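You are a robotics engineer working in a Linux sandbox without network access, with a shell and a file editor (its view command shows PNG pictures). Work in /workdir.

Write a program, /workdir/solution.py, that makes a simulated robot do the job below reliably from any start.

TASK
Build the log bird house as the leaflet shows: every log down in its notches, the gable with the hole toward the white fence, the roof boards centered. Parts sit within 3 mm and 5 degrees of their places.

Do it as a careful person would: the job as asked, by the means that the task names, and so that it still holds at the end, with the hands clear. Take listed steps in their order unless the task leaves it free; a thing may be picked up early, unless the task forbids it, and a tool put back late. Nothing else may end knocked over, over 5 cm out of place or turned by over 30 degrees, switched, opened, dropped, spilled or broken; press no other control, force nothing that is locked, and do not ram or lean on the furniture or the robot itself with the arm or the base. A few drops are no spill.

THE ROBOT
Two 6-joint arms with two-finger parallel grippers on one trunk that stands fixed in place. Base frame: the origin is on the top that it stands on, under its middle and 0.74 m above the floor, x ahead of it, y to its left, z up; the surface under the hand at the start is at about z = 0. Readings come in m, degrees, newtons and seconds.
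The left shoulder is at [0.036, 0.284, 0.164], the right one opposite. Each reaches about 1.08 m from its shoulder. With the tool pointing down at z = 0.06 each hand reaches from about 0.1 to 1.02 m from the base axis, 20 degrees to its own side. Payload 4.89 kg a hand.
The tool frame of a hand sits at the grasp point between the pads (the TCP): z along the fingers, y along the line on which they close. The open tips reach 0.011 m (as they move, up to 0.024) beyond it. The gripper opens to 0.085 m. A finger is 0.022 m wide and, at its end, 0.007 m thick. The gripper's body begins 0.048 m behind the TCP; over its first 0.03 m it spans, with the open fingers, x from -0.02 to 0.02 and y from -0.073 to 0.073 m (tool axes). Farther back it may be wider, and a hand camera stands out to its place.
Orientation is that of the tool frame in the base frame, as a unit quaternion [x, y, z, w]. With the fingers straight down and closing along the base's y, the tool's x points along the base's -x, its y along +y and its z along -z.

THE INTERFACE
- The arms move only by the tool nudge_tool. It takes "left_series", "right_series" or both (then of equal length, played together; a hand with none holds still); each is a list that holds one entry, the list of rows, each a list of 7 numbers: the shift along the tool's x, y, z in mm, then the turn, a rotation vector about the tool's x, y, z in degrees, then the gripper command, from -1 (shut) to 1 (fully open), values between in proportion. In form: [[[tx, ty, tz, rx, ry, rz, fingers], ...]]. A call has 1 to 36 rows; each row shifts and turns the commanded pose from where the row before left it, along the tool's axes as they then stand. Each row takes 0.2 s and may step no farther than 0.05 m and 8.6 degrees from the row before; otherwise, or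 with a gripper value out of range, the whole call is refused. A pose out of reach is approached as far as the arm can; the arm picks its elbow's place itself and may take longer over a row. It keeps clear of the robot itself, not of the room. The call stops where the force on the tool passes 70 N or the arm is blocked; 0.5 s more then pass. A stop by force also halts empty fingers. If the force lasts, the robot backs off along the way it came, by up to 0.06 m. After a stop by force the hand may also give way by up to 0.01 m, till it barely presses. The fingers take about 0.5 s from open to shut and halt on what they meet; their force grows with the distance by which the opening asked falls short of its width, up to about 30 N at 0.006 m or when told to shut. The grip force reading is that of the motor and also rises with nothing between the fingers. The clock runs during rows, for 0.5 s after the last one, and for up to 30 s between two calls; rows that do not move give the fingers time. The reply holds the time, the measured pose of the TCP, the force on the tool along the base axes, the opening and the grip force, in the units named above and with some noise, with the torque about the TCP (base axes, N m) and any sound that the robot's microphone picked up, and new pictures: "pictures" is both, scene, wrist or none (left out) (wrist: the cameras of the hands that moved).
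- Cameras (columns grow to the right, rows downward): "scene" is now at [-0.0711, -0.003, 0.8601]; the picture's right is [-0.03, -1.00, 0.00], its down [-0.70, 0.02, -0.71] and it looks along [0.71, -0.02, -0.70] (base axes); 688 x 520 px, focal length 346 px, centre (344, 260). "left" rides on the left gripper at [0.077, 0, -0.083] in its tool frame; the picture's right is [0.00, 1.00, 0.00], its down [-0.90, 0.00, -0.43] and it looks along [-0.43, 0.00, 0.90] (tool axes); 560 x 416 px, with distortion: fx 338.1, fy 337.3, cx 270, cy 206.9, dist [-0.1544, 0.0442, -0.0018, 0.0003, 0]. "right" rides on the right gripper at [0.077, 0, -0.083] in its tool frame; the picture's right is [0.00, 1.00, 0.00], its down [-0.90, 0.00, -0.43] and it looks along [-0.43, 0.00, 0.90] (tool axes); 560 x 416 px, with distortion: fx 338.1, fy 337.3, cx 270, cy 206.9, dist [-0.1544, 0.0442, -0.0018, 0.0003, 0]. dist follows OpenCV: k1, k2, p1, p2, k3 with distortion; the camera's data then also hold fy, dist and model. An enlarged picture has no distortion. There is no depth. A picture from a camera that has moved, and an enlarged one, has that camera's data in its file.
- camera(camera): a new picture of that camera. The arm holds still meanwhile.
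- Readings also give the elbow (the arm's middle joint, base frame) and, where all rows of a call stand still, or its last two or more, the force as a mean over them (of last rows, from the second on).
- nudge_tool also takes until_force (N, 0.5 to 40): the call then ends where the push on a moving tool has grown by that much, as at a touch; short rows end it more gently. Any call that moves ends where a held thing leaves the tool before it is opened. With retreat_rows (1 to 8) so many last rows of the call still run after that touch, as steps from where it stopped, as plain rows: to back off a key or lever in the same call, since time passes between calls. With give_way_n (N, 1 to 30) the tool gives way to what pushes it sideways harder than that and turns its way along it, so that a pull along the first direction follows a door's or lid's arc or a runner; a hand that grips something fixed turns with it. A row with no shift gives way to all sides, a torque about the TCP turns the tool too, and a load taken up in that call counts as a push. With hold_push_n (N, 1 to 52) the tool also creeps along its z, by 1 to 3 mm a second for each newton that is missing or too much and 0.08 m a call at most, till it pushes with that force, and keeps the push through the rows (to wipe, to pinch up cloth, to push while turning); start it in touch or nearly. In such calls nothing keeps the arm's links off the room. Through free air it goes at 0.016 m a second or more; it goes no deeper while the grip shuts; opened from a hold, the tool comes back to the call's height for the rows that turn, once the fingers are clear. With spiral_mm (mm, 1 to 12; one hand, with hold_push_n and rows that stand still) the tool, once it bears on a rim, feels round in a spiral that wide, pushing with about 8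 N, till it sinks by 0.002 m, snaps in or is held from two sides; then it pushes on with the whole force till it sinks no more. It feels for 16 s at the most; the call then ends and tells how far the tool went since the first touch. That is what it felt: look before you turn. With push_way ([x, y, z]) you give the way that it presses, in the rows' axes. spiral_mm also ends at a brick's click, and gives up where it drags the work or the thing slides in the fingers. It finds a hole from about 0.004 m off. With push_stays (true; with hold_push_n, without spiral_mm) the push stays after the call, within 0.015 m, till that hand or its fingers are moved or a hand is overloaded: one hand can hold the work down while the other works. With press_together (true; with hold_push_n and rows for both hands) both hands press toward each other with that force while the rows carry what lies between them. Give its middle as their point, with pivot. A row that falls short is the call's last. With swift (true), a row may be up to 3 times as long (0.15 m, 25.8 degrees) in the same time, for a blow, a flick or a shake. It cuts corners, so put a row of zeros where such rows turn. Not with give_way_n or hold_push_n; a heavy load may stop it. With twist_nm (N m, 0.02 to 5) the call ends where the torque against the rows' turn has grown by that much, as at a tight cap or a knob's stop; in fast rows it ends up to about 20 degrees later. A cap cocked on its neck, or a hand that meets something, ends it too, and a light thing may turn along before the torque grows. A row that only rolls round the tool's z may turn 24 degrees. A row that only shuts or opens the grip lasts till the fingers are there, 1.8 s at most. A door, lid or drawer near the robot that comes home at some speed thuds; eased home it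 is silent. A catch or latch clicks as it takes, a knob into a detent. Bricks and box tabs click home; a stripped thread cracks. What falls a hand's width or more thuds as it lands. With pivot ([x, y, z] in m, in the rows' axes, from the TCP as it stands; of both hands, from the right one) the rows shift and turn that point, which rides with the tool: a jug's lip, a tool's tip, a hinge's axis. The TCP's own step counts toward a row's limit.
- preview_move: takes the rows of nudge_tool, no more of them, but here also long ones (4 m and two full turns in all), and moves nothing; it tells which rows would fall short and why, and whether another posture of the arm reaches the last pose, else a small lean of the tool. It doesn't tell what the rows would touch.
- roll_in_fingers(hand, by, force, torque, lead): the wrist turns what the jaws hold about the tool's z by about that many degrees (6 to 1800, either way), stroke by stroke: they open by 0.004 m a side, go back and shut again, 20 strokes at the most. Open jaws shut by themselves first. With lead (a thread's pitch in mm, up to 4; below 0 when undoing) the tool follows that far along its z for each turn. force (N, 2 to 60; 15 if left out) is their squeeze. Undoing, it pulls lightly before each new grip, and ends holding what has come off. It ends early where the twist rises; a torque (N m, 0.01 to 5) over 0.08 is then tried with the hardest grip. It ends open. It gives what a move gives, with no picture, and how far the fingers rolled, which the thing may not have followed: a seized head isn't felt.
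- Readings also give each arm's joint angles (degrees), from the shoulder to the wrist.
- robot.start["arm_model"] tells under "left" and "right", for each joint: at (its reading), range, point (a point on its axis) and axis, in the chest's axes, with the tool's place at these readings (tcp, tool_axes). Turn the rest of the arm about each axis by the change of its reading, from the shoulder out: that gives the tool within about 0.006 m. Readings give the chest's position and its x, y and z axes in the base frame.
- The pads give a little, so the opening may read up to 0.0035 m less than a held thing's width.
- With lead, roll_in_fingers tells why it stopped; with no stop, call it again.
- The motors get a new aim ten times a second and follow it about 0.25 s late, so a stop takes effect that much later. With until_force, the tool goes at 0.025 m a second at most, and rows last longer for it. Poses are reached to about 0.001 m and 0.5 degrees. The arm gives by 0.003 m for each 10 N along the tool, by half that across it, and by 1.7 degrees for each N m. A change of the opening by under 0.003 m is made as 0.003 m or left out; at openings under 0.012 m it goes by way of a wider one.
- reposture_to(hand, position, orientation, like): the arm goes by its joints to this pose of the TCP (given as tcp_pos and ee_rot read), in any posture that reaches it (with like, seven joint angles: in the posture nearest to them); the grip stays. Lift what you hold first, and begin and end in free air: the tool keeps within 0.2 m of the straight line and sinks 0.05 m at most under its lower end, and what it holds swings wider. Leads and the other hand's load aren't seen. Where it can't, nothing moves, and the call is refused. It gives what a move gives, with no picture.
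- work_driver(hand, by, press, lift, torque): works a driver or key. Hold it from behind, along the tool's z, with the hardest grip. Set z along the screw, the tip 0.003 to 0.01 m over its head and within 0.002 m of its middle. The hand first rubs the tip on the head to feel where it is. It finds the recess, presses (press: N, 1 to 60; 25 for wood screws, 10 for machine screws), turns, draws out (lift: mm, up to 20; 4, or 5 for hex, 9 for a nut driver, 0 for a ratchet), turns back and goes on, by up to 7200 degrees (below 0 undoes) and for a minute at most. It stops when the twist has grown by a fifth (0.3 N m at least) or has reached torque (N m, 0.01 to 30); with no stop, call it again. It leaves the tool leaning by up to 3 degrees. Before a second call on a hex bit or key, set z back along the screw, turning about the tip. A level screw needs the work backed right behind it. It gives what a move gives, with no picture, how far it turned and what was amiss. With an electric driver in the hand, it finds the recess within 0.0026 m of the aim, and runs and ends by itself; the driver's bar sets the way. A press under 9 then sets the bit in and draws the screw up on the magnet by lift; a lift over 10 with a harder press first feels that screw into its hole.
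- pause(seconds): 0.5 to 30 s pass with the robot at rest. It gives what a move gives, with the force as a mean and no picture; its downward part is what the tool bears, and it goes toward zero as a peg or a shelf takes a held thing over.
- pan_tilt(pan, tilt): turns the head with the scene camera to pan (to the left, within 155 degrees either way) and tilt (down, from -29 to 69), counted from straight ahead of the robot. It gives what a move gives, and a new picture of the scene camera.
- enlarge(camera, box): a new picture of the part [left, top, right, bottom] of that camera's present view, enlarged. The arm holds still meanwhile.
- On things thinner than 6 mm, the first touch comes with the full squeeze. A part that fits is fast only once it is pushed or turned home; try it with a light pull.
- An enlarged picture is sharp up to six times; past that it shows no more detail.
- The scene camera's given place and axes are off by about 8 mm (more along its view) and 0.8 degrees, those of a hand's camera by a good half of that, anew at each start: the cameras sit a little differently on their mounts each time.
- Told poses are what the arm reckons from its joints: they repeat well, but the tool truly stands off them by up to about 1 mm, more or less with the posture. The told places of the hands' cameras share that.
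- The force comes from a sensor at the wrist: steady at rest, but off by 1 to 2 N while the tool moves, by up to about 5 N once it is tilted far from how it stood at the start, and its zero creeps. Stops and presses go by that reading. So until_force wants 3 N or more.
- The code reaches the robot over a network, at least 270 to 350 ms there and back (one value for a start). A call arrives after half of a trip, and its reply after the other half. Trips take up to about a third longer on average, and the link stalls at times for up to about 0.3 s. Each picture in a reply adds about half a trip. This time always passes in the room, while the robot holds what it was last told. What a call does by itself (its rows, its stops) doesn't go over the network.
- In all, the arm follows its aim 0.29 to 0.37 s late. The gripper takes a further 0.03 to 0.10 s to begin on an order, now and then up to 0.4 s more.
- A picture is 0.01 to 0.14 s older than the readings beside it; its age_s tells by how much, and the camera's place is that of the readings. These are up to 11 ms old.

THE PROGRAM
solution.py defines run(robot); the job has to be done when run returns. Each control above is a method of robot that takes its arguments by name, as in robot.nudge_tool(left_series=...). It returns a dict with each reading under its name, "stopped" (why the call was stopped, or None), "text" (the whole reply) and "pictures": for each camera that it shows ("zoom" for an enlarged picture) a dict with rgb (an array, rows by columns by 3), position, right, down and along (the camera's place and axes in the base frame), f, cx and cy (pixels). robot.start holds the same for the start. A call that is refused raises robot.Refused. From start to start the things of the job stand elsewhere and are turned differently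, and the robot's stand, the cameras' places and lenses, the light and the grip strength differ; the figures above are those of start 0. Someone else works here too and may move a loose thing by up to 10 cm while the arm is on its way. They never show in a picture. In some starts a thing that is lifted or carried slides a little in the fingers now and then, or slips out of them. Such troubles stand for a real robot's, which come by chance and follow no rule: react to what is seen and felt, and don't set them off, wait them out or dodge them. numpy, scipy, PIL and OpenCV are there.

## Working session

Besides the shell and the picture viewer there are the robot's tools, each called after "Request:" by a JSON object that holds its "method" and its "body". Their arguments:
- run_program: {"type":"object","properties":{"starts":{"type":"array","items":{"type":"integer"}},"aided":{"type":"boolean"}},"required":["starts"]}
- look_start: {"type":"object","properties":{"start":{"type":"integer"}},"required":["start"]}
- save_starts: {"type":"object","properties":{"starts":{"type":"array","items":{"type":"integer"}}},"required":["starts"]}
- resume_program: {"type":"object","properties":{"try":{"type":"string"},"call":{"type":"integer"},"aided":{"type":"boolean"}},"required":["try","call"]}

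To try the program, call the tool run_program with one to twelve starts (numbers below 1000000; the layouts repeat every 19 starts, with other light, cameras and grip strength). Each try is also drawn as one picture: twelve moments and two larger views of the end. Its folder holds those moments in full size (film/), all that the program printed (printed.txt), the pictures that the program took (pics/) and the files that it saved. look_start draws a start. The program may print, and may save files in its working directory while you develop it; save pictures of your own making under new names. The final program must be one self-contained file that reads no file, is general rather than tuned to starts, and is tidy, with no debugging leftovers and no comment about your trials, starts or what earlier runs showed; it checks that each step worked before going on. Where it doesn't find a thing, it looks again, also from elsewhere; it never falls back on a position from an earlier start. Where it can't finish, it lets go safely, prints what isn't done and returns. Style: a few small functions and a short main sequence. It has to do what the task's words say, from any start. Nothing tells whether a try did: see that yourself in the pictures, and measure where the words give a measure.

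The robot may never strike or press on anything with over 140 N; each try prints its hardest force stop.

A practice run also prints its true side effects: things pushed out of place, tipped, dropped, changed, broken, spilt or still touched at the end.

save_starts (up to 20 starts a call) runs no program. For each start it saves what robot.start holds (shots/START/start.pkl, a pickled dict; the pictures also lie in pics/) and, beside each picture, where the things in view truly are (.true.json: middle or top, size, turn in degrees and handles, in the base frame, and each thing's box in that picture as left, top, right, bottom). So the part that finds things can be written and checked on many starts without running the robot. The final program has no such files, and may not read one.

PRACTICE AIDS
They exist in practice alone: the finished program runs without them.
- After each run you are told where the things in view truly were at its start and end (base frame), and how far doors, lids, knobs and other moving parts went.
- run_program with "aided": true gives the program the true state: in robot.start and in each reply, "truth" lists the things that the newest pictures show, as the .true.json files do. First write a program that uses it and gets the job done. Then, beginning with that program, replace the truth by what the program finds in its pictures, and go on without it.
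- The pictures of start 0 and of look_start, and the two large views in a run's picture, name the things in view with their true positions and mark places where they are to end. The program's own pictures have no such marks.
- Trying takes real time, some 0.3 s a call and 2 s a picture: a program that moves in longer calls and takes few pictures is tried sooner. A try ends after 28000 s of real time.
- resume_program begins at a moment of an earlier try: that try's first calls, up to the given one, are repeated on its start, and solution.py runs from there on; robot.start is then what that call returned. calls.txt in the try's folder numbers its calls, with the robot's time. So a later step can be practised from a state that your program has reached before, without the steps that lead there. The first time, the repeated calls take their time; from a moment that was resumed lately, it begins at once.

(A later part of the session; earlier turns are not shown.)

```bash
cd /workdir; cat src/g_bench.py
```

```text
# ---------------------------------------------------------------- the bench: what stands where, and looking at it

LANES, PARKED = ((0.125, 0), (0.54, 180)), (0.125, 0.22)
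LEAFLET_LANE = [(Shape([block((345, 540), (-450, 450), (0, 50))]), shift())]
SWEEPS = [np.array([(x, y * side, 0) for side in (1, -1) for x, y in spots]) for spots in (
    ((0.68, 0.14), (0.92, 0.12), (0.88, 0.42), (0.62, 0.42)), ((0.6, 0.05), (0.8, 0.27), (0.97, 0.25), (0.75, 0.55), (0.5, 0.5)))]
UNSEEN = [(Shape([block((350, 1200), (-700, 700), (0, 70))]), shift())]
AIMS = np.array([pointing(0, 0, 0, *angles) for angles in itertools.product(range(-180, 180, 30), range(-45, 46, 15), range(-45, 46, 15))])


class Bench:
    """The arms, and the things around them as they were last seen."""

    def __init__(self, robot):
        self.left, self.right = self.arms = [Arm(robot, side) for side in SIDES]
        self.floor, self.clearings = None, 0
        self.stands, self.homes, self.rail, self.loose, self.built = [], [], [], [], []

    def house(self, but=()):
        """The bodies of the floor and of what is built on it, in the floor's frame."""
        return FLOOR + [(place.kind.shape, place.pose) for place in self.built if place not in but]

    def bodies(self, but=(), stands=None):
        bodies = [body for stand in (self.stands if stands is None else stands) for body in moved(stand, STAND)]
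        bodies += [] if self.floor is None else moved(self.floor, self.house(but))
        return bodies + [part.body for part in self.loose if part not in but]

    def open_places(self):
        return [place for step in STEPS for place in step if place not in self.built]

    def missing(self):
        return [kind for kind in KINDS if sum(part.kind is kind for part in self.loose) < sum(place.kind is kind for place in self.open_places())]

    def boxes(self, arm, but=(), extra=(), stands=None):
        """All that an arm has to keep clear of: as it is now or, for a plan with these stands, with the other arm at rest."""
        other = self.other(arm)
        return boxes_of(TABLE + self.rail + self.bodies(but, stands) + list(extra)) + other.boxes(other.pose if stands is None else other.rest)

    def other(self, arm):
        return self.right if arm is self.left else self.left

    def travel(self, arm, goal, extra=()):
        if max(gap(arm.pose, goal) / np.array([MM, 0.3])) > 1:
            stops = arm.route(goal, self.boxes(arm, extra=extra))
            why = arm.follow(*stops) if stops else 'no free way'
            if why or gap(arm.measured, goal)[0] > 0.015:
                raise Trouble(f'the {arm.side} arm did not get through ({why})')

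    def take_turn(self, arm):
        """Gets the other arm out of the way."""
        other = self.other(arm)
        self.travel(other, other.rest)

    def clear_hands(self):
        for arm in self.arms:
            self.travel(arm, arm.rest)

    def view_of(self, arm, point, distance, wish=None, toward=None, aside=0):
        """A list with a view of a point from about that far, if there is room: the tool turned as wished, or the sight toward."""
        self.take_turn(arm)
        sight = (LENS @ turn('x', 10) @ turn('y', aside))[:3, 2]
        stretches = np.repeat([1, 1.2, 1.45, 1.8], len(AIMS))
        poses = np.tile(AIMS, (4, 1, 1))
        rays = poses[:, :3, :3] @ sight
        poses[:, :3, 3] = point - rays * (distance * stretches)[:, None] - poses[:, :3, :3] @ LENS[:3, 3]
        turns = Rotation.from_matrix(poses[:, :3, :3] @ (arm.pose if wish is None else wish)[:3, :3].T).magnitude()
        costs = (turns / ((150 if wish is None else 30) * DEG)) ** 2 + (np.log(stretches) / 0.2) ** 2
        if wish is None:
            costs += (np.arccos((rays @ unit(toward)).clip(-1, 1)) / (15 * DEG)) ** 2
        boxes = self.boxes(arm, extra=UNSEEN)
        for batch in np.array_split(np.argsort(costs), 12):
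            for pose in poses[batch[arm.room(poses[batch], boxes) > 0.015][:4]]:
                if arm.route(pose, boxes):
                    self.travel(arm, pose, UNSEEN)
                    arm.asked = 0
                    view = arm.look()
                    view.screens += [(arm.part.kind.shape.crate, arm.pose @ arm.hold)] if arm.part else []
                    return [view]
        return []

    def view_from_above(self, spot, distance):
        return self.view_of(self.nearer(spot), spot, distance, toward=-UP)

    def views_around(self, spot):
        ways = np.array([(-0.2, -0.35, -1), (0.4, 0, -1), (-0.2, 0.35, -1)])
        return [view for way in ways for view in self.view_of(self.nearer(spot - 0.3 * way), spot, 0.33, toward=way)]

    def high_views(self, x, y, z, yaw, tilt):
        """A view by each hand from a pose that is above anything on the table."""
        views = []
        for arm in self.arms:
            s, arm.asked = SIDES[arm.side], 0
            arm.follow(shift(z=max(0, z - arm.pose[2, 3])) @ arm.pose, pointing(x, y * s, z, yaw * s, tilt))
            views.append(arm.look())
            arm.follow(arm.rest)
        return views

    def find_stands(self):
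        if self.stands:
            self.clear_hands()
        views = self.high_views(0.36, 0.23, 0.45, -90, -5)
        fits = [Fit(views, STAND, stand, (12, 12, 2, 0.3, 0.3, 3)) for stand in self.stands]
        print('stands', [(xyyaw(f.pose), round(f.match, 2)) for f in fits])  #D
        if not fits or min(fit.match for fit in fits) < 0.45:
            fits = [find_stand(views, x, yaw) for x, yaw in ((self.stands[0][0, 3] if fits else 0.075, 0), (0.555, 180))]
            print('stands anew', [(xyyaw(f.pose), round(f.match, 2)) for f in fits])  #D
        self.stands = [level(fit.pose) for fit in fits]

    def find_floor(self):
        views = []
        for pose in ((0.68, 0.12, 0.38, 0, 5), (0.73, 0.2, 0.36, -90, 10), (0.6, 0.26, 0.42, 0, 0)):
            views += self.high_views(*pose)
            self.floor = find_floor(views)
            if self.floor is not None:
                return
        raise Trouble('the floor of the bird house is not found')

    def set_cameras(self):
        """Works out from views of the floor how each camera sits on its hand, and how the arms' reckonings differ."""
        wishes = ((0, 0, 0.42, 22), (60, 30, 0.33, -12), (120, 0, 0.27, 0), (0, -15, 0.42, -22), (-60, 30, 0.33, 12), (-120, 0, 0.27, 0))
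        places = []
        for arm in self.arms:
            middle = apply(self.floor, np.array([0.0175, 0, 0.02]))
            views = [view for yaw, tilt, far, aside in wishes for view in self.view_of(arm, middle, far, pointing(0, 0, 0, yaw, tilt), aside=aside)]
            arm.mount, self.floor = calibrate(views, self.floor)
            places.append(self.floor[:3, 3].copy())
            print(arm.side, 'mount', untwist(arm.mount) / np.repeat([MM, DEG], 3), xyyaw(self.floor))  #D
        if np.linalg.norm(places[0] - places[1]) > 6 * MM:
            raise Trouble('the two hands see the floor in different places')
        self.floor[:3, 3] = np.mean(places, 0)
        for arm, place in zip(self.arms, places):
            arm.offset = arm.offset + self.floor[:3, 3] - place

    def find_house(self):
        """Looks where the house stands now, as someone may have moved it. Returns the views."""
        views, fits = self.views_around(apply(self.floor, UP * 0.05)), []
        for x, y in itertools.product((0, -0.035, 0.035, -0.07, 0.07, -0.105, 0.105), repeat=2):
            fits.append(Fit(views, self.house(), level(self.floor) @ shift(x, y), (20, 20, 0.7, 0.15, 0.15, 5)))
            if fits[-1].match > 0.6:
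                break
        fit = max(fits, key=lambda fit: fit.support)
        print('house again', len(views), len(fits), '%.2f' % fit.match, xyyaw(fit.pose))  #D
        if fit.match < 0.4:
            raise Trouble('the house is not found')
        self.floor = level(fit.pose)
        return views

    def sits(self, views, place):
        """Whether the views show a place's part in it."""
        near, far = (Fit(views, [(place.kind.shape, shift())], self.floor @ place.pose, spread, self.bodies([place]))
                     for spread in ((1.2, 1.2, 0.4, 0.3, 0.2, 0.7), (8, 8, 8, 3, 6, 3)))
        fit = far if far.support > near.support + 8 * len(views) else near
        print('    seated %.2f' % fit.match, untwist(inv(self.floor @ place.pose) @ fit.pose) / STEP_UNITS, '%.0f %.0f' % (near.support, far.support))  #D
        note('seated', views[0], [fit])  #D
        return fit.match > 0.4 and place.holds(inv(self.floor) @ fit.pose)

    def review(self, views):
        """Checks that the parts that were put on last sit in their places."""
        topmost = list(itertools.takewhile(lambda place: place.kind is self.built[-1].kind, self.built[::-1]))
        shifted = [place for place in topmost if not self.sits(views, place)]
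        self.built = [place for place in self.built if place not in shifted]
        if shifted:
            raise Trouble(f'the {shifted[0].name} does not sit in its place')

    def nearer(self, point):
        return self.left if point[1] > 0 else self.right

    def find_loose(self, views, sure):
        """Notes the parts that lie on the table in the views; new ones have to match surely. Returns where some seem to cross."""
        if not self.rail:
            rail = find_rail(views)
            self.rail = moved(shift(0, rail.pose[1, 3]), RAIL) if rail.match > 0.4 else []
            print('rail', xyyaw(rail.pose), rail.match)  #D
        known, first = self.bodies(self.loose) + self.rail, len(views)

        def shown(part):
            return any(view.shows(part.spine + UP * 0.02, known).all() for view in views)

        def stays(old):
            return not shown(old) or find_again(views_showing(views, old.pose, 3, known), old, self.bodies([old])) is not None

        found = find_parts(views, known)
        for part in found:
            if not shown(part) and not any(map(part.might_be, self.loose)):
                views = views + self.view_from_above(part.pose[:3, 3], 0.35)
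        found = find_parts(views, known) if len(views) > first else found
        parts, heaps = list(filter(stays, self.loose)), []
        for part in filter(shown, found):
            twin = next(filter(part.matches, self.loose), None)
            others = [other for other in parts if other not in self.loose or not (other is twin or part.might_be(other))]
            if part.runs_into([other.body for other in others]):
                heaps += [] if any(map(part.might_be, parts)) or part.match < 0.55 else [part.pose[:3, 3]]
            elif twin or part.match > sure:
                parts = others + [part]
                if twin:
                    part.ring, part.penalty, part.tried = twin.ring, twin.penalty, twin.tried
        print('loose', len(views), ' | '.join('%s %s %.2f%s' % (p.kind.name[0], xyyaw(p.pose).round(), p.match, 'p' * p.perched + '=' * (p in self.loose) + '*' * (not any(map(p.matches, self.loose)))) for p in parts if shown(p)), 'gone', [xyyaw(p.pose).round() for p in self.loose if not any(map(p.matches, parts))], 'heaps', heaps)  #D
        self.loose = parts
        return heaps

    def note_stray(self, kind, fit):
        """Notes a part that has fallen right into its place, onto other things or onto the table."""
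        filled = [place for place in self.open_places() if place.kind is kind and place.holds(inv(self.floor) @ fit.pose)]
        flat, perched = Part(kind, kind.lying(fit.pose), fit.match), Part(kind, fit.pose, fit.match, perched=True)
        self.built += filled
        self.loose += [] if filled else [flat if abs(flat.spine - perched.spine).max() < 5 * MM else perched]

    def search(self, spot):
        """Notes what lies around a spot. Returns where parts seem to cross."""
        views = self.views_around(spot * (1, 1, 0) + UP * 0.03)
        heaps = self.find_loose(views, 0.7)
        for kind in self.missing():
            keep('stray', views, kind, spot, self)  #D
            fit = find_stray(views, kind, spot, self.bodies() + self.rail)
            print('stray', kind.name, spot, len(views), *([] if fit is None else ['%.2f' % fit.match, untwist(fit.pose) / STEP_UNITS]))  #D
            [note('stray', view, [fit]) for view in views if fit]  #D
            if fit and fit.match > 0.55:
                self.note_stray(kind, fit)
        return heaps

    def ring_of(self, gable):
        """How clearly a gable's face shows the rim of a hole."""
        middle = apply(gable.pose, np.array([0, 0, 0.03]))
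        for arm in (self.nearer(middle), self.other(self.nearer(middle))):
            across = gable.pose[:3, 1] * np.sign(gable.pose[:3, 1] @ (middle - arm.rest[:3, 3]))
            for view in self.view_of(arm, middle, 0.22, toward=across - 0.9 * UP):
                fit = Fit([view], [(GABLE, shift())], gable.pose, (6, 6, 1, 1, 0.5, 3), self.bodies([gable]))
                print('gable', xyyaw(fit.pose), fit.match, 'ring', ring_contrast(view, fit.pose))  #D
                if fit.match > 0.5:
                    return ring_contrast(view, fit.pose)
        raise Trouble('the face of a gable cannot be seen')

    def find_holes(self):
        gables = [part for part in self.loose if part.kind is GABLE_END]
        wanted = [place.hole for place in self.open_places() if place.kind is GABLE_END]
        for gable in gables if len(wanted) > 1 else ():
            gable.ring = gable.ring or self.ring_of(gable)
        for gable in gables if wanted else ():
            gable.hole = wanted[0] if len(wanted) == 1 else gable.ring > max([other.ring for other in gables if other is not gable] or [0.25])

    def take_stock(self, spots):
        """Searches the spots for loose parts and, while some are missing, the whole table: from above, then closely."""
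        heaps = [heap for spot in spots for heap in self.search(spot)]
        for sweep in SWEEPS:
            if self.missing():
                heaps += self.find_loose([view for spot in sweep for view in self.view_from_above(spot, 0.45)], 0.45)
        for spot in [*heaps[:3], self.floor[:3, 3], *SWEEPS[0]]:
            if self.missing():
                self.search(spot)
        self.find_holes()

    def lane(self, index, start, goal):
        """The poses through which a stand is carried: set straight, then sideways."""
        x, yaw = LANES[index]
        stops = [start, *(shift(x, end[1, 3]) @ turn('z', yaw) for end in (start, goal)), goal]
        return [pose for a, b in zip(stops, stops[1:]) for pose in between(a, b, 0.014)]

    def parkings(self):
        """Poses for the stands: as they stand, and as far to either side as there is room."""
        around = boxes_of(self.rail + self.bodies(stands=[]))

        def farthest(index, way):
            (x, yaw), stand = LANES[index], self.stands[index]
            goals = (shift(x, y) @ turn('z', yaw) for y in np.linspace(way * PARKED[index], 0, 9))
            return next((goal for goal in goals if shape_clearance(
                STAND[1][0], np.array(self.lane(index, stand, goal)), around).min() > 5 * MM), stand)

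        return [self.stands] + [[farthest(0, way), farthest(1, way)] for way in (1, -1)]

    def carry_stand(self, index, goal):
        """Lifts a stand by the top edge of its card and sets it down at the goal."""
        start, options = self.stands[index], []
        for arm, yaw in itertools.product(self.arms, (90, -90)):
            grasp, rooms = STAND[0][1] @ shift(1.5 * MM, 0, 0.3) @ turn('z', yaw) @ DOWN, []
            for stand in self.lane(index, start, goal)[::4] + [goal]:
                stands = [stand if i == index else other for i, other in enumerate(self.stands)]
                tools = np.array([stand @ grasp, stand @ grasp @ shift(z=-0.05)])
                rooms.append(arm_clearance(arm.side, tools, self.boxes(arm, stands=stands)).min())
            options.append((min(rooms), arm, grasp))
        print('stand options', np.array([o[0] for o in options]) * 1000)  #D
        room, arm, grasp = max((option for option in options if not option[1].part), key=lambda option: option[0])
        if room < 0:
            raise Trouble('a stand is out of reach')
        self.take_turn(arm)
        arm.asked = 0.04
        self.travel(arm, start @ grasp @ shift(z=-0.05))
        if not arm.follow(start @ grasp, pace=0.3, until_force=6):
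            arm.grip(0)
            lift, lane = shift(z=0.012), self.lane(index, start, goal)
            if MM < arm.width < 6 * MM and not arm.play([lift @ stand @ grasp for stand in [start, start, *lane, goal]]):
                arm.follow(goal @ grasp, pace=0.15)
                self.stands[index] = goal
        arm.grip(0.04)
        arm.follow(arm.pose @ shift(z=-0.05), pace=0.5)

    def park(self, goals):
        """Moves the stands; the far one makes way first, and the near one comes home first."""
        for _ in range(4):
            wrong = [i for i, goal in enumerate(goals) if max(gap(self.stands[i], goal) / np.array([0.015, 4])) > 1]
            if not wrong:
                return
            for index in wrong if goals is self.homes else wrong[::-1]:
                self.carry_stand(index, goals[index])
                if self.stands[index] is not goals[index]:
                    break
            self.find_stands()
        raise Trouble('the stands do not go where they should')
```

```bash
cd /workdir; cat src/h_choose.py src/j_main.py
```

```text
# ---------------------------------------------------------------- choosing what to do next

TAKE_SPARE, TAKE_RISE = 10, 0.065
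PUT_SPARE, PUT_RISE = 5, 0.028
MEET_SPARE, MEET_RISE = 14, 0.045
PARKING, DETOUR = 5, 14
PRESSES = np.array([pointing(0, 0, 0, yaw, tilt) @ shift(11 * MM, 0, -fingertip(0)) for yaw in range(-180, 180, 15) for tilt in (10, 20, 30, 40, 50)])


def put_costs(bench, arm, place, grasps, stands):
    """How cramped each grasp is at a place, for each of the part's turns."""
    costs = np.full((len(place.kind.turns), len(grasps)), np.inf)
    frames, upright = bench.floor @ place.release @ place.kind.turns, grasps.way[:, 2] > 0.98
    boxes = bench.boxes(arm, [part for part in bench.loose if part.perched], stands=stands)
    costs[:, upright] = cramp(arm.side, frames[:, None], grasps[upright], boxes, PUT_SPARE, PUT_RISE)
    return costs


def prospects(bench, arm, place, stands):
    """The cost of each grasp for a place: to put the part in with it, or to take a detour to a better grasp."""
    grasps = place.kind.grasps
    return np.minimum(put_costs(bench, arm, place, grasps, stands).min(0) + grasps.cost, DETOUR + 0.3 * grasps.cost)


def choose_grasp(bench, offers):
    """The cost and the best among offers of (costs of the grasps, the stands' parking, arm, part).

    The best is given as the parking, the arm, the part, its frame in the fingers, and the grasp.
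    """
    bound, choice = np.inf, None
    for costs, stands, arm, part in sorted(offers, key=lambda offer: offer[0].min()):
        kind, count = part.kind, len(costs)
        angles = (0, -8, 8, -15, 15) if kind.is_round else (0,)
        leans = np.array([flip @ turn('x', angle) for angle in angles for flip in kind.turns])
        frames, boxes = part.pose @ leans, bench.boxes(arm, [part], stands=stands)
        costs = costs + np.repeat(np.abs(angles) / 2, len(kind.turns))[:, None]
        tools = frames[:, None] @ kind.grasps.tool
        for missed in part.tried:
            costs += 8 * (np.linalg.norm((tools - missed)[..., :3, 2:] * (0.08, 1), axis=(2, 3)) < 0.018)
        costs[tools[..., 2, 2] > -0.45] = np.inf
        bound, best = cheapest(costs.ravel(), lambda i: cramp(
            arm.side, frames[i // count], kind.grasps[i % count], boxes, TAKE_SPARE, TAKE_RISE), bound)
        if best is not None:
            choice = stands, arm, part, leans[best // count], kind.grasps[best % count]
    return bound, choice


def choose_part(bench, places, hemmed):
    """The easiest start on one of the places. Parts that lie on other things or will be hemmed in go first."""
    offers = []
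    for arm, stands in itertools.product(bench.arms, bench.parkings()):
        later = {place: prospects(bench, arm, place, stands) + PARKING * (stands is not bench.stands) for place in places}
        for part in bench.loose:
            fitting = [later[place] for place in places if part.fits(place)]
            if fitting and len(part.tried) < 3 + 2 * part.perched:
                haste = 40 if part.perched else 3 * min(hemmed.get(part, 0), 10)
                offers.append((np.min(fitting, 0) + part.penalty - haste, stands, arm, part))
    cost, choice = choose_grasp(bench, offers)
    print('  cost %.1f' % (cost - choice[2].penalty + 3 * min(hemmed.get(choice[2], 0), 10)) if choice else '  none', 'park' * bool(choice and choice[0] is not bench.stands))  #D
    return choice


def choose_drag(bench, part, gain=-np.inf):
    """The parking, the arm, the tool's pose on an end of a part, and a shift that gains reach and room for it; or None."""
    def badness(point, room):
        return max(np.hypot(*(abs(point) - (0.06, 0.42, 0))[:2]) + point[0], 1.55) - 4 * min(room, 0.025)

    shape, options = part.kind.shape, []
    along, around = shape.edges[:, 0, 0], apply(part.pose, shape.edges[:, 0])
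    others = boxes_of(bench.rail + bench.bodies([part], bench.stands + bench.homes) + LEAFLET_LANE)
    for end, heading, length in itertools.product((1, -1), range(-90, 91, 15), (0.04, 0.08, 0.12, 0.16, 0.2)):
        point = around[abs(along - 0.8 * end * along.max()) < 6 * MM].mean(0)
        point[2] = around[np.linalg.norm((around - point)[:, :2], axis=1) < 0.032, 2].max()
        way = (level(part.pose) @ turn('z', heading))[:3, 0] * end * length
        rooms = shape_clearance(shape, np.array([shift(*way * share) @ part.pose for share in np.linspace(0, 1, 11)]), others)
        free = rooms.min() > min(3 * MM, rooms[0] - MM) and rooms[-1] > 3 * MM and way[0] < max(5 * MM, 0.92 - part.pose[0, 3])
        if free and badness(point, rooms[0]) - badness(point + way, rooms[-1]) > gain:
            options.append((badness(point + way, rooms[-1]) + 0.2 * length, point, shift(*way)))
    for _, point, move in sorted(options, key=lambda option: option[0]):
        touches = shift(*point) @ PRESSES
        for stands, arm in itertools.product(bench.parkings(), bench.arms):
            boxes = bench.boxes(arm, [part], stands=stands)
            room = np.min([np.minimum(arm_clearance(arm.side, poses, boxes), shape_clearance(fingers(0), poses, boxes))
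                           for rise in (0, TAKE_RISE) for share in (0, 0.5, 1) for poses in [shift(*move[:3, 3] * share + UP * rise) @ touches]], 0)
            if room.max() > 4 * MM:
                return stands, arm, touches[room.argmax()], move
    return None


def any_grasp(bench, part, parking=PARKING):
    """The cost and the choice of the easiest way to take a part at all."""
    return choose_grasp(bench, [(part.kind.grasps.cost + parking * (stands is not bench.stands), stands, arm, part)
                                for arm, stands in itertools.product(bench.arms, bench.parkings())])


def hemmed_in(bench):
    """For the parts next to the floor, how hard they will be to take once the house stands."""
    later = copy.copy(bench)
    later.built, later.loose = bench.built + bench.open_places(), []
    near = [part for part in bench.loose if clearance(part.spine[None], boxes_of(moved(bench.floor, FLOOR)), 1) < 0.1]
    return {part: any_grasp(later, part, 0)[0] for part in near if not part.perched}


def held_grasp(arm):
    """The grasp that an arm has on its part, as a list of one."""
    tool = inv(arm.hold)
    return np.rec.array([(tool, unit(-tool[:3, 2] * (0, 1, 1)), round(arm.width / MM), 0)], GRASP)


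def choose_place(bench, arm, places):
    """The place, the farther one if there is a choice, and the turn with which an arm can put its part in; or None."""
    shoulder = np.array([0.06, 0.42 * SIDES[arm.side]])
    for place in sorted(filter(arm.part.fits, places), key=lambda place: -np.linalg.norm((bench.floor @ place.pose)[:2, 3] - shoulder)):
        costs = put_costs(bench, arm, place, held_grasp(arm), bench.stands)[:, 0]
        if np.isfinite(costs.min()):
            return place, place.kind.turns[costs.argmin()]
    return None


def meetings(left, right):
    """Frames for a part that the hands meet at, low ones first; left and right are the tools' poses on the part."""
    wrists = [apply(tool, -WRIST * UP) for tool in (left, right)]
    y = unit(wrists[0] - wrists[1])
    x = unit(np.cross(y, -left[:3, 2] - right[:3, 2]))
    middle = shift(*(left[:3, 3] + right[:3, 3]) / 2)
    middle[:3, :3] = np.column_stack([x, y, np.cross(x, y)])
    return [shift(x, 0, z) @ turn('y', tilt) @ inv(middle) for z in (0.12, 0.2, 0.3) for x in (0.62, 0.7) for tilt in (0, -25, 25)]


def choose_meeting(bench, giver, places):
    """The frame at which the other hand takes a part over, the part's turn in that hand, and its grasp."""
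    taker, kind, held = bench.other(giver), giver.part.kind, inv(giver.hold)
    later = np.min([prospects(bench, taker, place, bench.stands) for place in places if giver.part.fits(place)], 0)
    around = boxes_of(TABLE + bench.rail + bench.bodies())
    hand = hand_boxes(held, giver.width + MEET_SPARE * MM) + [capsule_box(*apply(held, np.outer((-0.125, -0.28), UP)), 0.04)]
    for index in np.argsort(np.tile(later, len(kind.turns)), kind='stable'):
        flip, grasp = kind.turns[index // len(later)], kind.grasps[index % len(later)]
        tools = np.array([flip @ grasp.tool @ shift(z=-back) for back in (0, MEET_RISE)])
        if grasp.way[2] < 0.98 or min(shape_clearance(shape, tools, hand).min() - need
                                      for shape, need in ((fingers(grasp.width + MEET_SPARE), 7 * MM), (PALM, 12 * MM))) < 0:
            continue
        for frame in meetings(*(held, tools[0])[::SIDES[giver.side]]):
            giving = frame @ np.array([held, held @ shift(z=-MEET_RISE)])
            if giver.room(giving, around).min() > 0.01 and taker.room(frame @ tools, around).min() > 0.01 and \
                    arm_clearance(taker.side, frame @ tools, arm_boxes(giver.side, giving[0], giver.width)).min() > 0:
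                print('  meeting cost %.1f' % later[index % len(later)])  #D
                return frame, flip, grasp
    raise Trouble(f'the hands find no way to pass the {kind.name}')


def choose_spot(bench, arm):
    """A frame on the bare table at which an arm can set its part down; best one from which it can go straight to its place."""
    kind, grasp = arm.part.kind, held_grasp(arm)
    rest = kind.rest(45 * round(np.arctan2(*grasp.way[0, 1:]) / (45 * DEG)))
    grid = itertools.product(np.arange(0.62, 0.92, 0.03), np.arange(-0.56, 0.45, 0.04), range(0, 360, 30))
    frames = np.array([shift(x, y) @ turn('z', yaw) @ rest for x, y, yaw in grid])
    costs = np.linalg.norm(frames[:, :2, 3] - arm.pose[:2, 3], axis=1) / 0.2 + frames[:, 0, 3] / 0.1
    things = boxes_of(bench.rail + bench.bodies(stands=bench.stands + bench.homes) + LEAFLET_LANE)
    things += [(back, half, 0.04) for back, half, _ in boxes_of(moved(bench.floor, FLOOR))]
    room = shape_clearance(kind.shape, frames, things)
    costs += np.where(room > 0.008, 20 * (1 - room / 0.025).clip(0), np.inf)
    place = next(filter(arm.part.fits, bench.open_places()))
    options = [(prospects(bench, taker, place, stands) + PARKING * (stands is not bench.stands), taker, stands)
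               for taker, stands in itertools.product(bench.arms, bench.parkings())]
    later, taker, stands = min(options, key=lambda option: option[0].min())
    now, then = bench.boxes(arm, stands=bench.stands), bench.boxes(taker, stands=stands)

    def further(batch):
        again = cramp(taker.side, frames[batch, None] @ kind.turns, kind.grasps[[later.argmin()]], then, TAKE_SPARE, TAKE_RISE)
        return cramp(arm.side, shift(z=5 * MM) @ frames[batch], grasp, now, TAKE_SPARE, TAKE_RISE) + again.min(1).clip(None, DETOUR)

    best = cheapest(costs, further)[1]
    if best is None:
        raise Trouble(f'there is no free spot for the {kind.name}')
    return frames[best]


# ---------------------------------------------------------------- the job

def survey(bench):
    bench.find_stands()
    bench.find_floor()
    bench.set_cameras()
    bench.find_stands()
    bench.homes = list(bench.stands)
    bench.take_stock([])
    dump(bench)  #D


def empty_hands(bench):
    """Sets down what the hands still hold, and returns the spots."""
    return [set_down(bench, arm) for arm in bench.arms if arm.part]


def recover(bench):
    """Looks the house and the table over after a mishap."""
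    spots = [arm.pose[:3, 3] for arm in bench.arms if gap(arm.pose, arm.rest)[0] > 0.02 and not arm.part]
    views = bench.find_house()
    bench.take_stock(spots + empty_hands(bench))
    bench.review(views)


def persist(bench, job, remedy):
    """Repeats a job while it has something left to do and the house keeps growing; a mishap calls for the remedy."""
    upset, tries = False, collections.Counter()
    while tries[len(bench.built)] < 12:
        tries[len(bench.built)] += 1
        try:
            if upset:
                remedy(bench)
            upset = False
            if not job(bench):
                return
        except Trouble as trouble:
            print(f'Looking again: {trouble}.')
            upset = True
    raise Trouble('too many tries have failed')


def build(bench):
    persist(bench, survey, Bench.clear_hands)
    persist(bench, fill, recover)


def let_go(bench):
    for arm in bench.arms:
        if arm.part:
            lay_down(arm, shift(z=-arm.pose[2, 3]) @ arm.pose)


def put_stands_back(bench):
    bench.park(bench.homes)


def run(robot):
    bench = Bench(robot)
    for stage in (build, empty_hands, let_go, put_stands_back, Bench.clear_hands):
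        try:
            stage(bench)
        except (Trouble, robot.Refused) as trouble:
            print(f'Stopped: {trouble}.')
    missing = [place.name for place in bench.open_places()]
    print('Not done: ' + ', '.join(missing) + '.' if missing else 'The bird house is built.')
```

```bash
cd /workdir; cat src/i_work.py; cat dev/roof.py; cat dev/build.py
```

```text
# ---------------------------------------------------------------- taking, passing and placing

ROLLED_WIDTHS = {0: 0.02, 45: 0.0224, 90: 0.0216, 135: 0.0224}
FEELING = [shift(x * MM, y * MM) for x, y in ((0, 0), (0, 0), (1.3, 0), (-1.3, 0), (0, 0.9), (0, -0.9))]


def close_on(arm, grasp, tool):
    """Moves the open fingers in and shuts them. Where they don't get the part, they go back."""
    start, opening = arm.pose, arm.asked
    blocked = arm.follow(tool, pace=0.3, until_force=6)
    if not blocked:
        arm.grip(0)
    print('    width %.1f' % (arm.width / MM), blocked)  #D
    if blocked or abs(arm.width - grasp.width * MM) > 3.5 * MM:
        arm.grip(opening)
        arm.follow(start, pace=0.5)
        raise Trouble(f'the {arm.side} hand missed its part')


def likely_holds(arm, pinch, fresh):
    """Guesses at the held part's pose about the pinch, each with its spread and a handicap.

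    The part may have slid down or pivoted; in a fresh hold it may also be rolled, or held far along itself.
    """
    kind, expected = arm.part.kind, inv(pinch) @ arm.pose @ arm.hold
    slides = np.arange((-7 if fresh else 3) * MM, max(4 * MM, -apply(expected, kind.corners)[:, 2].min()), 5 * MM)
    rolls = [roll for roll, width in ROLLED_WIDTHS.items() if abs(arm.width - width) < 1.3 * MM and fresh and kind.is_round]
    for along, roll in itertools.product(range(-72, 73, 18) if fresh else [0], rolls or [0]):
        pose = expected @ shift(along * MM) @ turn('x', roll)
        yield pose, (9, 1.5, 0.5, 0.1, 0.15, 1), abs(along) / 8
        for slide, pivot in itertools.product(slides, (0.15, 14)):
            yield shift(z=slide) @ pose, (9, 1.5, 2.5, 0.1, pivot, 1), abs(along) / 8 + 6 + pivot / 4


def see_hold(arm, fresh=False):
    """Measures how the part sits in the fingers, and returns the view."""
    view = arm.look()
    if not arm.part:
        raise Trouble(f'the part slipped out of the {arm.side} hand')
    kind = arm.part.kind
    tilt = np.arcsin(arm.hold[2, 0] * np.sign(arm.hold[0, 0])) / DEG
    pinch, options = arm.pose @ shift(z=fingertip(arm.width)) @ turn('y', -tilt), []
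    for pose, spread, handicap in likely_holds(arm, pinch, fresh):
        fit = Fit([view], [(kind.shape, pose)], pinch, spread)
        options.append((fit.support - handicap, fit, inv(arm.pose) @ fit.pose @ pose))
    _, fit, hold = max(options, key=lambda option: option[0])
    print('    held %.2f w %.1f' % (fit.match, arm.width / MM), untwist(inv(arm.hold) @ hold) / STEP_UNITS, np.sort([o[0] for o in options])[::-1][:4].round())  #D
    note('held', view, [fit])  #D
    if fit.match < (0.45 if fresh else 0.3):
        raise Trouble(f'the {kind.name} is not seen in the fingers as it should be')
    arm.hold = hold
    return view


def approach(bench, arm, part, tool):
    """Brings the tool to a pose that is given in a part's frame, and measures how the part lies if it shows from there."""
    part.penalty += 2
    bench.take_turn(arm)
    bench.travel(arm, part.pose @ tool)
    part.pose = find_again([arm.look()], part, bench.bodies([part]))
    if part.pose is None:
        bench.loose.remove(part)
        raise Trouble(f'the {part.kind.name} is not where it was')
    arm.follow(part.pose @ tool)


def take(bench, arm, part, lean, grasp):
    """Grips a part and lifts it."""
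    print('  take', arm.side, part.kind.name, xyyaw(part.pose), descr(part.kind, grasp), 'lean %d' % np.degrees(np.arcsin(lean[2, 1])))  #D
    above = lean @ shift(*grasp.way * TAKE_RISE) @ grasp.tool
    arm.asked = (grasp.width + TAKE_SPARE) * MM
    approach(bench, arm, part, above)
    part.tried.append(part.pose @ lean @ grasp.tool)
    close_on(arm, grasp, part.tried[-1])
    bench.loose.remove(part)
    arm.part, arm.hold = part, inv(grasp.tool)
    arm.follow(shift(z=TAKE_RISE) @ arm.pose if part.perched else part.pose @ above, pace=0.5)
    see_hold(arm, fresh=True)


def drag(bench, part, stands, arm, touch, move):
    """Presses the fingertips on a part that can't be gripped where it lies, and draws it nearer."""
    print('  drag', arm.side, part.kind.name, xyyaw(part.pose), move[:3, 3] / MM, touch[:3, 2])  #D
    bench.park(stands)
    bench.clear_hands()
    rise, arm.asked = shift(z=TAKE_RISE), 0
    touch = inv(part.pose) @ touch
    approach(bench, arm, part, inv(part.pose) @ rise @ part.pose @ touch)
    blocked = arm.follow(shift(z=6 * MM) @ part.pose @ touch, pace=0.3, until_force=6)
    if not blocked and arm.follow(shift(z=-7 * MM) @ part.pose @ touch, pace=0.05, until_force=3):
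        pressing = shift(z=-1.2 * MM) @ arm.pose
        print('    touch', (inv(part.pose @ touch) @ arm.pose)[:3, 3] / MM, arm.force)  #D
        arm.follow(pressing, move @ pressing, pace=0.3)
        print('    dragged', arm.force)  #D
    arm.follow(rise @ arm.pose, pace=0.5)
    bench.take_stock([part.pose[:3, 3] + move[:3, 3] / 2])


def hand_over(bench, giver, places):
    """Passes a part that is held on its side to the other hand, which takes it upright."""
    taker, kind = bench.other(giver), giver.part.kind
    frame, flip, grasp = choose_meeting(bench, giver, places)
    print('  hand over', giver.side, frame[:3, 3], descr(kind, grasp))  #D
    back = shift(z=-MEET_RISE)
    bench.take_turn(giver)
    bench.travel(giver, frame @ inv(giver.hold))
    see_hold(giver)
    tool = giver.pose @ giver.hold @ flip @ grasp.tool
    taker.asked = (grasp.width + MEET_SPARE) * MM
    bench.travel(taker, tool @ back)
    close_on(taker, grasp, tool)
    giver.grip(giver.width + MEET_SPARE * MM)
    taker.part, taker.hold, giver.part = giver.part, inv(grasp.tool), None
    giver.follow(giver.pose @ back, pace=0.5)
    bench.take_turn(taker)
    see_hold(taker, fresh=True)
    return taker


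def see_house(bench, view, others):
    """Measures where the house stands, as this view has it."""
    fit = Fit([view], bench.house(), level(bench.floor), (5, 5, 0.7, 0.15, 0.15, 2), others)
    print('    house %.2f' % fit.match, xyyaw(fit.pose), (untwist(inv(level(fit.pose)) @ fit.pose) / STEP_UNITS)[2:5])  #D
    note('house', view, [fit])  #D
    if fit.match < 0.35:
        raise Trouble('the house is not seen where it should be')
    bench.floor = fit.pose


def put(bench, arm, place, flip):
    """Lowers the held part into its place, by sight and then by touch, and lets go of it."""
    def tools(*heights):
        return [bench.floor @ place.above(height * MM) @ aside @ flip @ inv(arm.hold) for height in heights]

    print('  put', arm.side, place.name, (place.pose[:3, 3] / MM).round())  #D
    aside = shift()
    bench.take_turn(arm)
    bench.travel(arm, *tools(PUT_RISE / MM))
    for aside in FEELING:
        for _ in range(4):
            see_house(bench, see_hold(arm), [(place.kind.shape, arm.pose @ arm.hold)])
            if max(gap(arm.pose, *tools(16)) / np.array([2 * MM, 1])) < 1:
                break
            arm.follow(*tools(16), pace=0.15)
        jammed = arm.play(tools(16, 16, *np.linspace(14.5, 2.5, 9)), until_force=4)
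        print('    down', jammed, 'short %.1f' % (untwist(inv(bench.floor @ place.release) @ arm.measured @ arm.hold)[2] / MM), arm.force)  #D
        if not jammed:
            break
        arm.follow(*tools(16), pace=0.15)
    else:
        raise Trouble(f'the {place.name} does not go down')
    arm.play(tools(1.2, 0))
    print('    home short %.1f' % (untwist(inv(bench.floor @ place.release) @ arm.measured @ arm.hold)[2] / MM), arm.force)  #D
    arm.grip(arm.width + PUT_SPARE * MM)
    arm.part = None
    arm.follow(bench.floor @ place.release @ shift(z=PUT_RISE) @ flip @ inv(arm.hold), pace=0.3)
    view = arm.look()
    see_house(bench, view, [(place.kind.shape, bench.floor @ place.pose)])
    bench.built.append(place)
    if not bench.sits([view], place):
        bench.review(bench.find_house())


def lay_down(arm, tool):
    """Lowers the held part toward a pose of the tool till it touches, and lets go of it."""
    arm.follow(tool, pace=0.3, until_force=5)
    arm.grip(arm.width + TAKE_SPARE * MM)
    arm.part = None
    arm.follow(shift(z=TAKE_RISE) @ arm.pose, pace=0.5)


def set_down(bench, arm):
    """Lays the held part on a free spot of the table, and returns that spot."""
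    frame = choose_spot(bench, arm)
    print('  set down', xyyaw(frame))  #D
    bench.take_turn(arm)
    bench.travel(arm, shift(z=TAKE_RISE) @ frame @ inv(arm.hold))
    lay_down(arm, frame @ inv(arm.hold))
    return frame[:3, 3]


def clear_way(bench, hemmed, places):
    """Moves a part that the house would hem in before its turn comes. Tells whether it did."""
    for part in (part for part, cost in hemmed.items() if cost > 6 and bench.clearings < 8):
        print('  near', part.kind.name, xyyaw(part.pose), round(hemmed[part], 1))  #D
        choice = any_grasp(bench, part)[1]
        pull = None if choice else choose_drag(bench, part, 0.015)
        if pull:
            bench.clearings += 1
            drag(bench, part, *pull)
            return True
        if choice and not part.kind.is_round and part.kind is not places[0].kind:
            bench.clearings += 1
            bench.park(choice[0])
            take(bench, *choice[1:])
            bench.take_stock([set_down(bench, choice[1])])
            return True
    return False


def draw_out(bench, places):
    """Drags a part for one of the places, as none can be gripped."""
    parts = sorted((part for part in bench.loose if any(map(part.fits, places))), key=lambda part: part.penalty)
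    for part in parts:
        pull = choose_drag(bench, part)
        if pull:
            return drag(bench, part, *pull)
    raise Trouble(f'no {places[0].kind.name} ' + ('can be reached' if parts else 'is found'))


def fill(bench):
    """Brings a part to its place in the leaflet's next step, or to where it is easier to take. Tells whether there was one."""
    places = next(filter(None, ([place for place in step if place not in bench.built] for step in STEPS)), None)
    if not places:
        bench.review(bench.find_house())
        return False
    print(places[0].name, 'call', ROBOT._n)  #D
    dump(bench, 'state%d.pkl' % ROBOT._n)  #D
    hemmed = hemmed_in(bench)
    if clear_way(bench, hemmed, places):
        return True
    choice = choose_part(bench, places, hemmed)
    if choice is None:
        draw_out(bench, places)
        return True
    stands, arm, *choice = choice
    bench.park(stands)
    take(bench, arm, *choice)
    if held_grasp(arm).way[0, 2] < 0.98:
        arm = hand_over(bench, arm, places)
    choice = choose_place(bench, arm, places)
    if choice:
        put(bench, arm, *choice)
    else:
        bench.take_stock([set_down(bench, arm)])
    return True
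# measures the four roof boards against the floor in the last three close views of a run (any build; needs only pics/)
exec(open('/workdir/dev/svy.py').read())
import glob,builtins
from PIL import Image
np.set_printoptions(precision=1,suppress=True,linewidth=200)
print=lambda *a:None
def pic(f):
    d=json.load(open(f[:-4]+'.json')); d={k:(np.array(v) if isinstance(v,list) else v) for k,v in d.items()}; d['rgb']=np.array(Image.open(f).convert('RGB')); return d
def view(f,mount=np.eye(4)):
    v=View(pic(f),mount); v.screens=[(finger_screen(0),v.told@inv(LENS))]; v.side='left' if 'left' in f else 'right'; return v
places=[p for s in STEPS for p in s]; ims=[]
for run in sys.argv[1:]:
    n=int(run.split('start')[1]); fs=sorted(glob.glob(f'/workdir/runs/{run}/pics/*_[lr]*.png'),key=lambda f:int(f.split('/')[-1].split('_')[0]))
    floor=floor_of(n); mid=apply(floor,UP*0.05); near=[]
    for f in fs[::-1][:14]:
        v=view(f); d=np.linalg.norm(v.pose[:3,3]-mid)
        if 0.3<d<0.62 and unit(mid-v.pose[:3,3])@v.pose[:3,2]>0.93 and len(near)<3: near.append(v)
    house=FLOOR+[(p.kind.shape,p.pose) for p in places if p.kind is not ROOF_BOARD]; roof=[p for p in places if p.kind is ROOF_BOARD]
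    for v in near:
        whole=Fit([v],house+[(BOARD,p.pose) for p in roof],floor,(15,15,8,1,1,3))
        fit=Fit([v],house,whole.pose,(3,3,3,0.7,0.7,1),moved(whole.pose,[(BOARD,p.pose) for p in roof]))
        v.pose=floor@inv(fit.pose)@v.pose; v.m=fit.match
    out=[];fits=[]
    for p in roof:
        others=moved(floor,house+[(BOARD,q.pose) for q in roof if q is not p])
        fit=Fit(near,[(BOARD,shift())],floor@p.pose,(8,3,2,2,1,2),others); fits.append(fit)
        e=untwist(inv(floor@p.pose)@fit.pose)/STEP_UNITS; out.append('%.2f %s %.1f'%(fit.match,e[:3],np.linalg.norm(e[3:])))
    builtins.print(run,len(near),np.array([v.m*100 for v in near]).round(),' | '.join(out),flush=True)
    for v in near[1:2]+near[:1]:
        c=v.project(apply(floor,UP*0.1)).round().astype(int); im=cv2.getRectSubPix(v.rgb.clip(0,255).astype(np.uint8),(300,260),tuple(map(float,c))); ims.append(im)
mont(ims,6,scale=0.85)
import sys,glob,re
parts=sys.argv[1:]
src=sorted(glob.glob('/workdir/src/*.py'))
if parts and len(parts[0])==1: src=[f for f in src if f.split('/')[-1][0]<=parts[0]]; parts=parts[1:]
text=''.join(open(f).read() for f in src+['/workdir/dev/%s.py'%p for p in parts])
if not parts: text=''.join(l for l in text.splitlines(True) if not l.rstrip().endswith('#D'))
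open('/workdir/solution.py','w').write(text)
```

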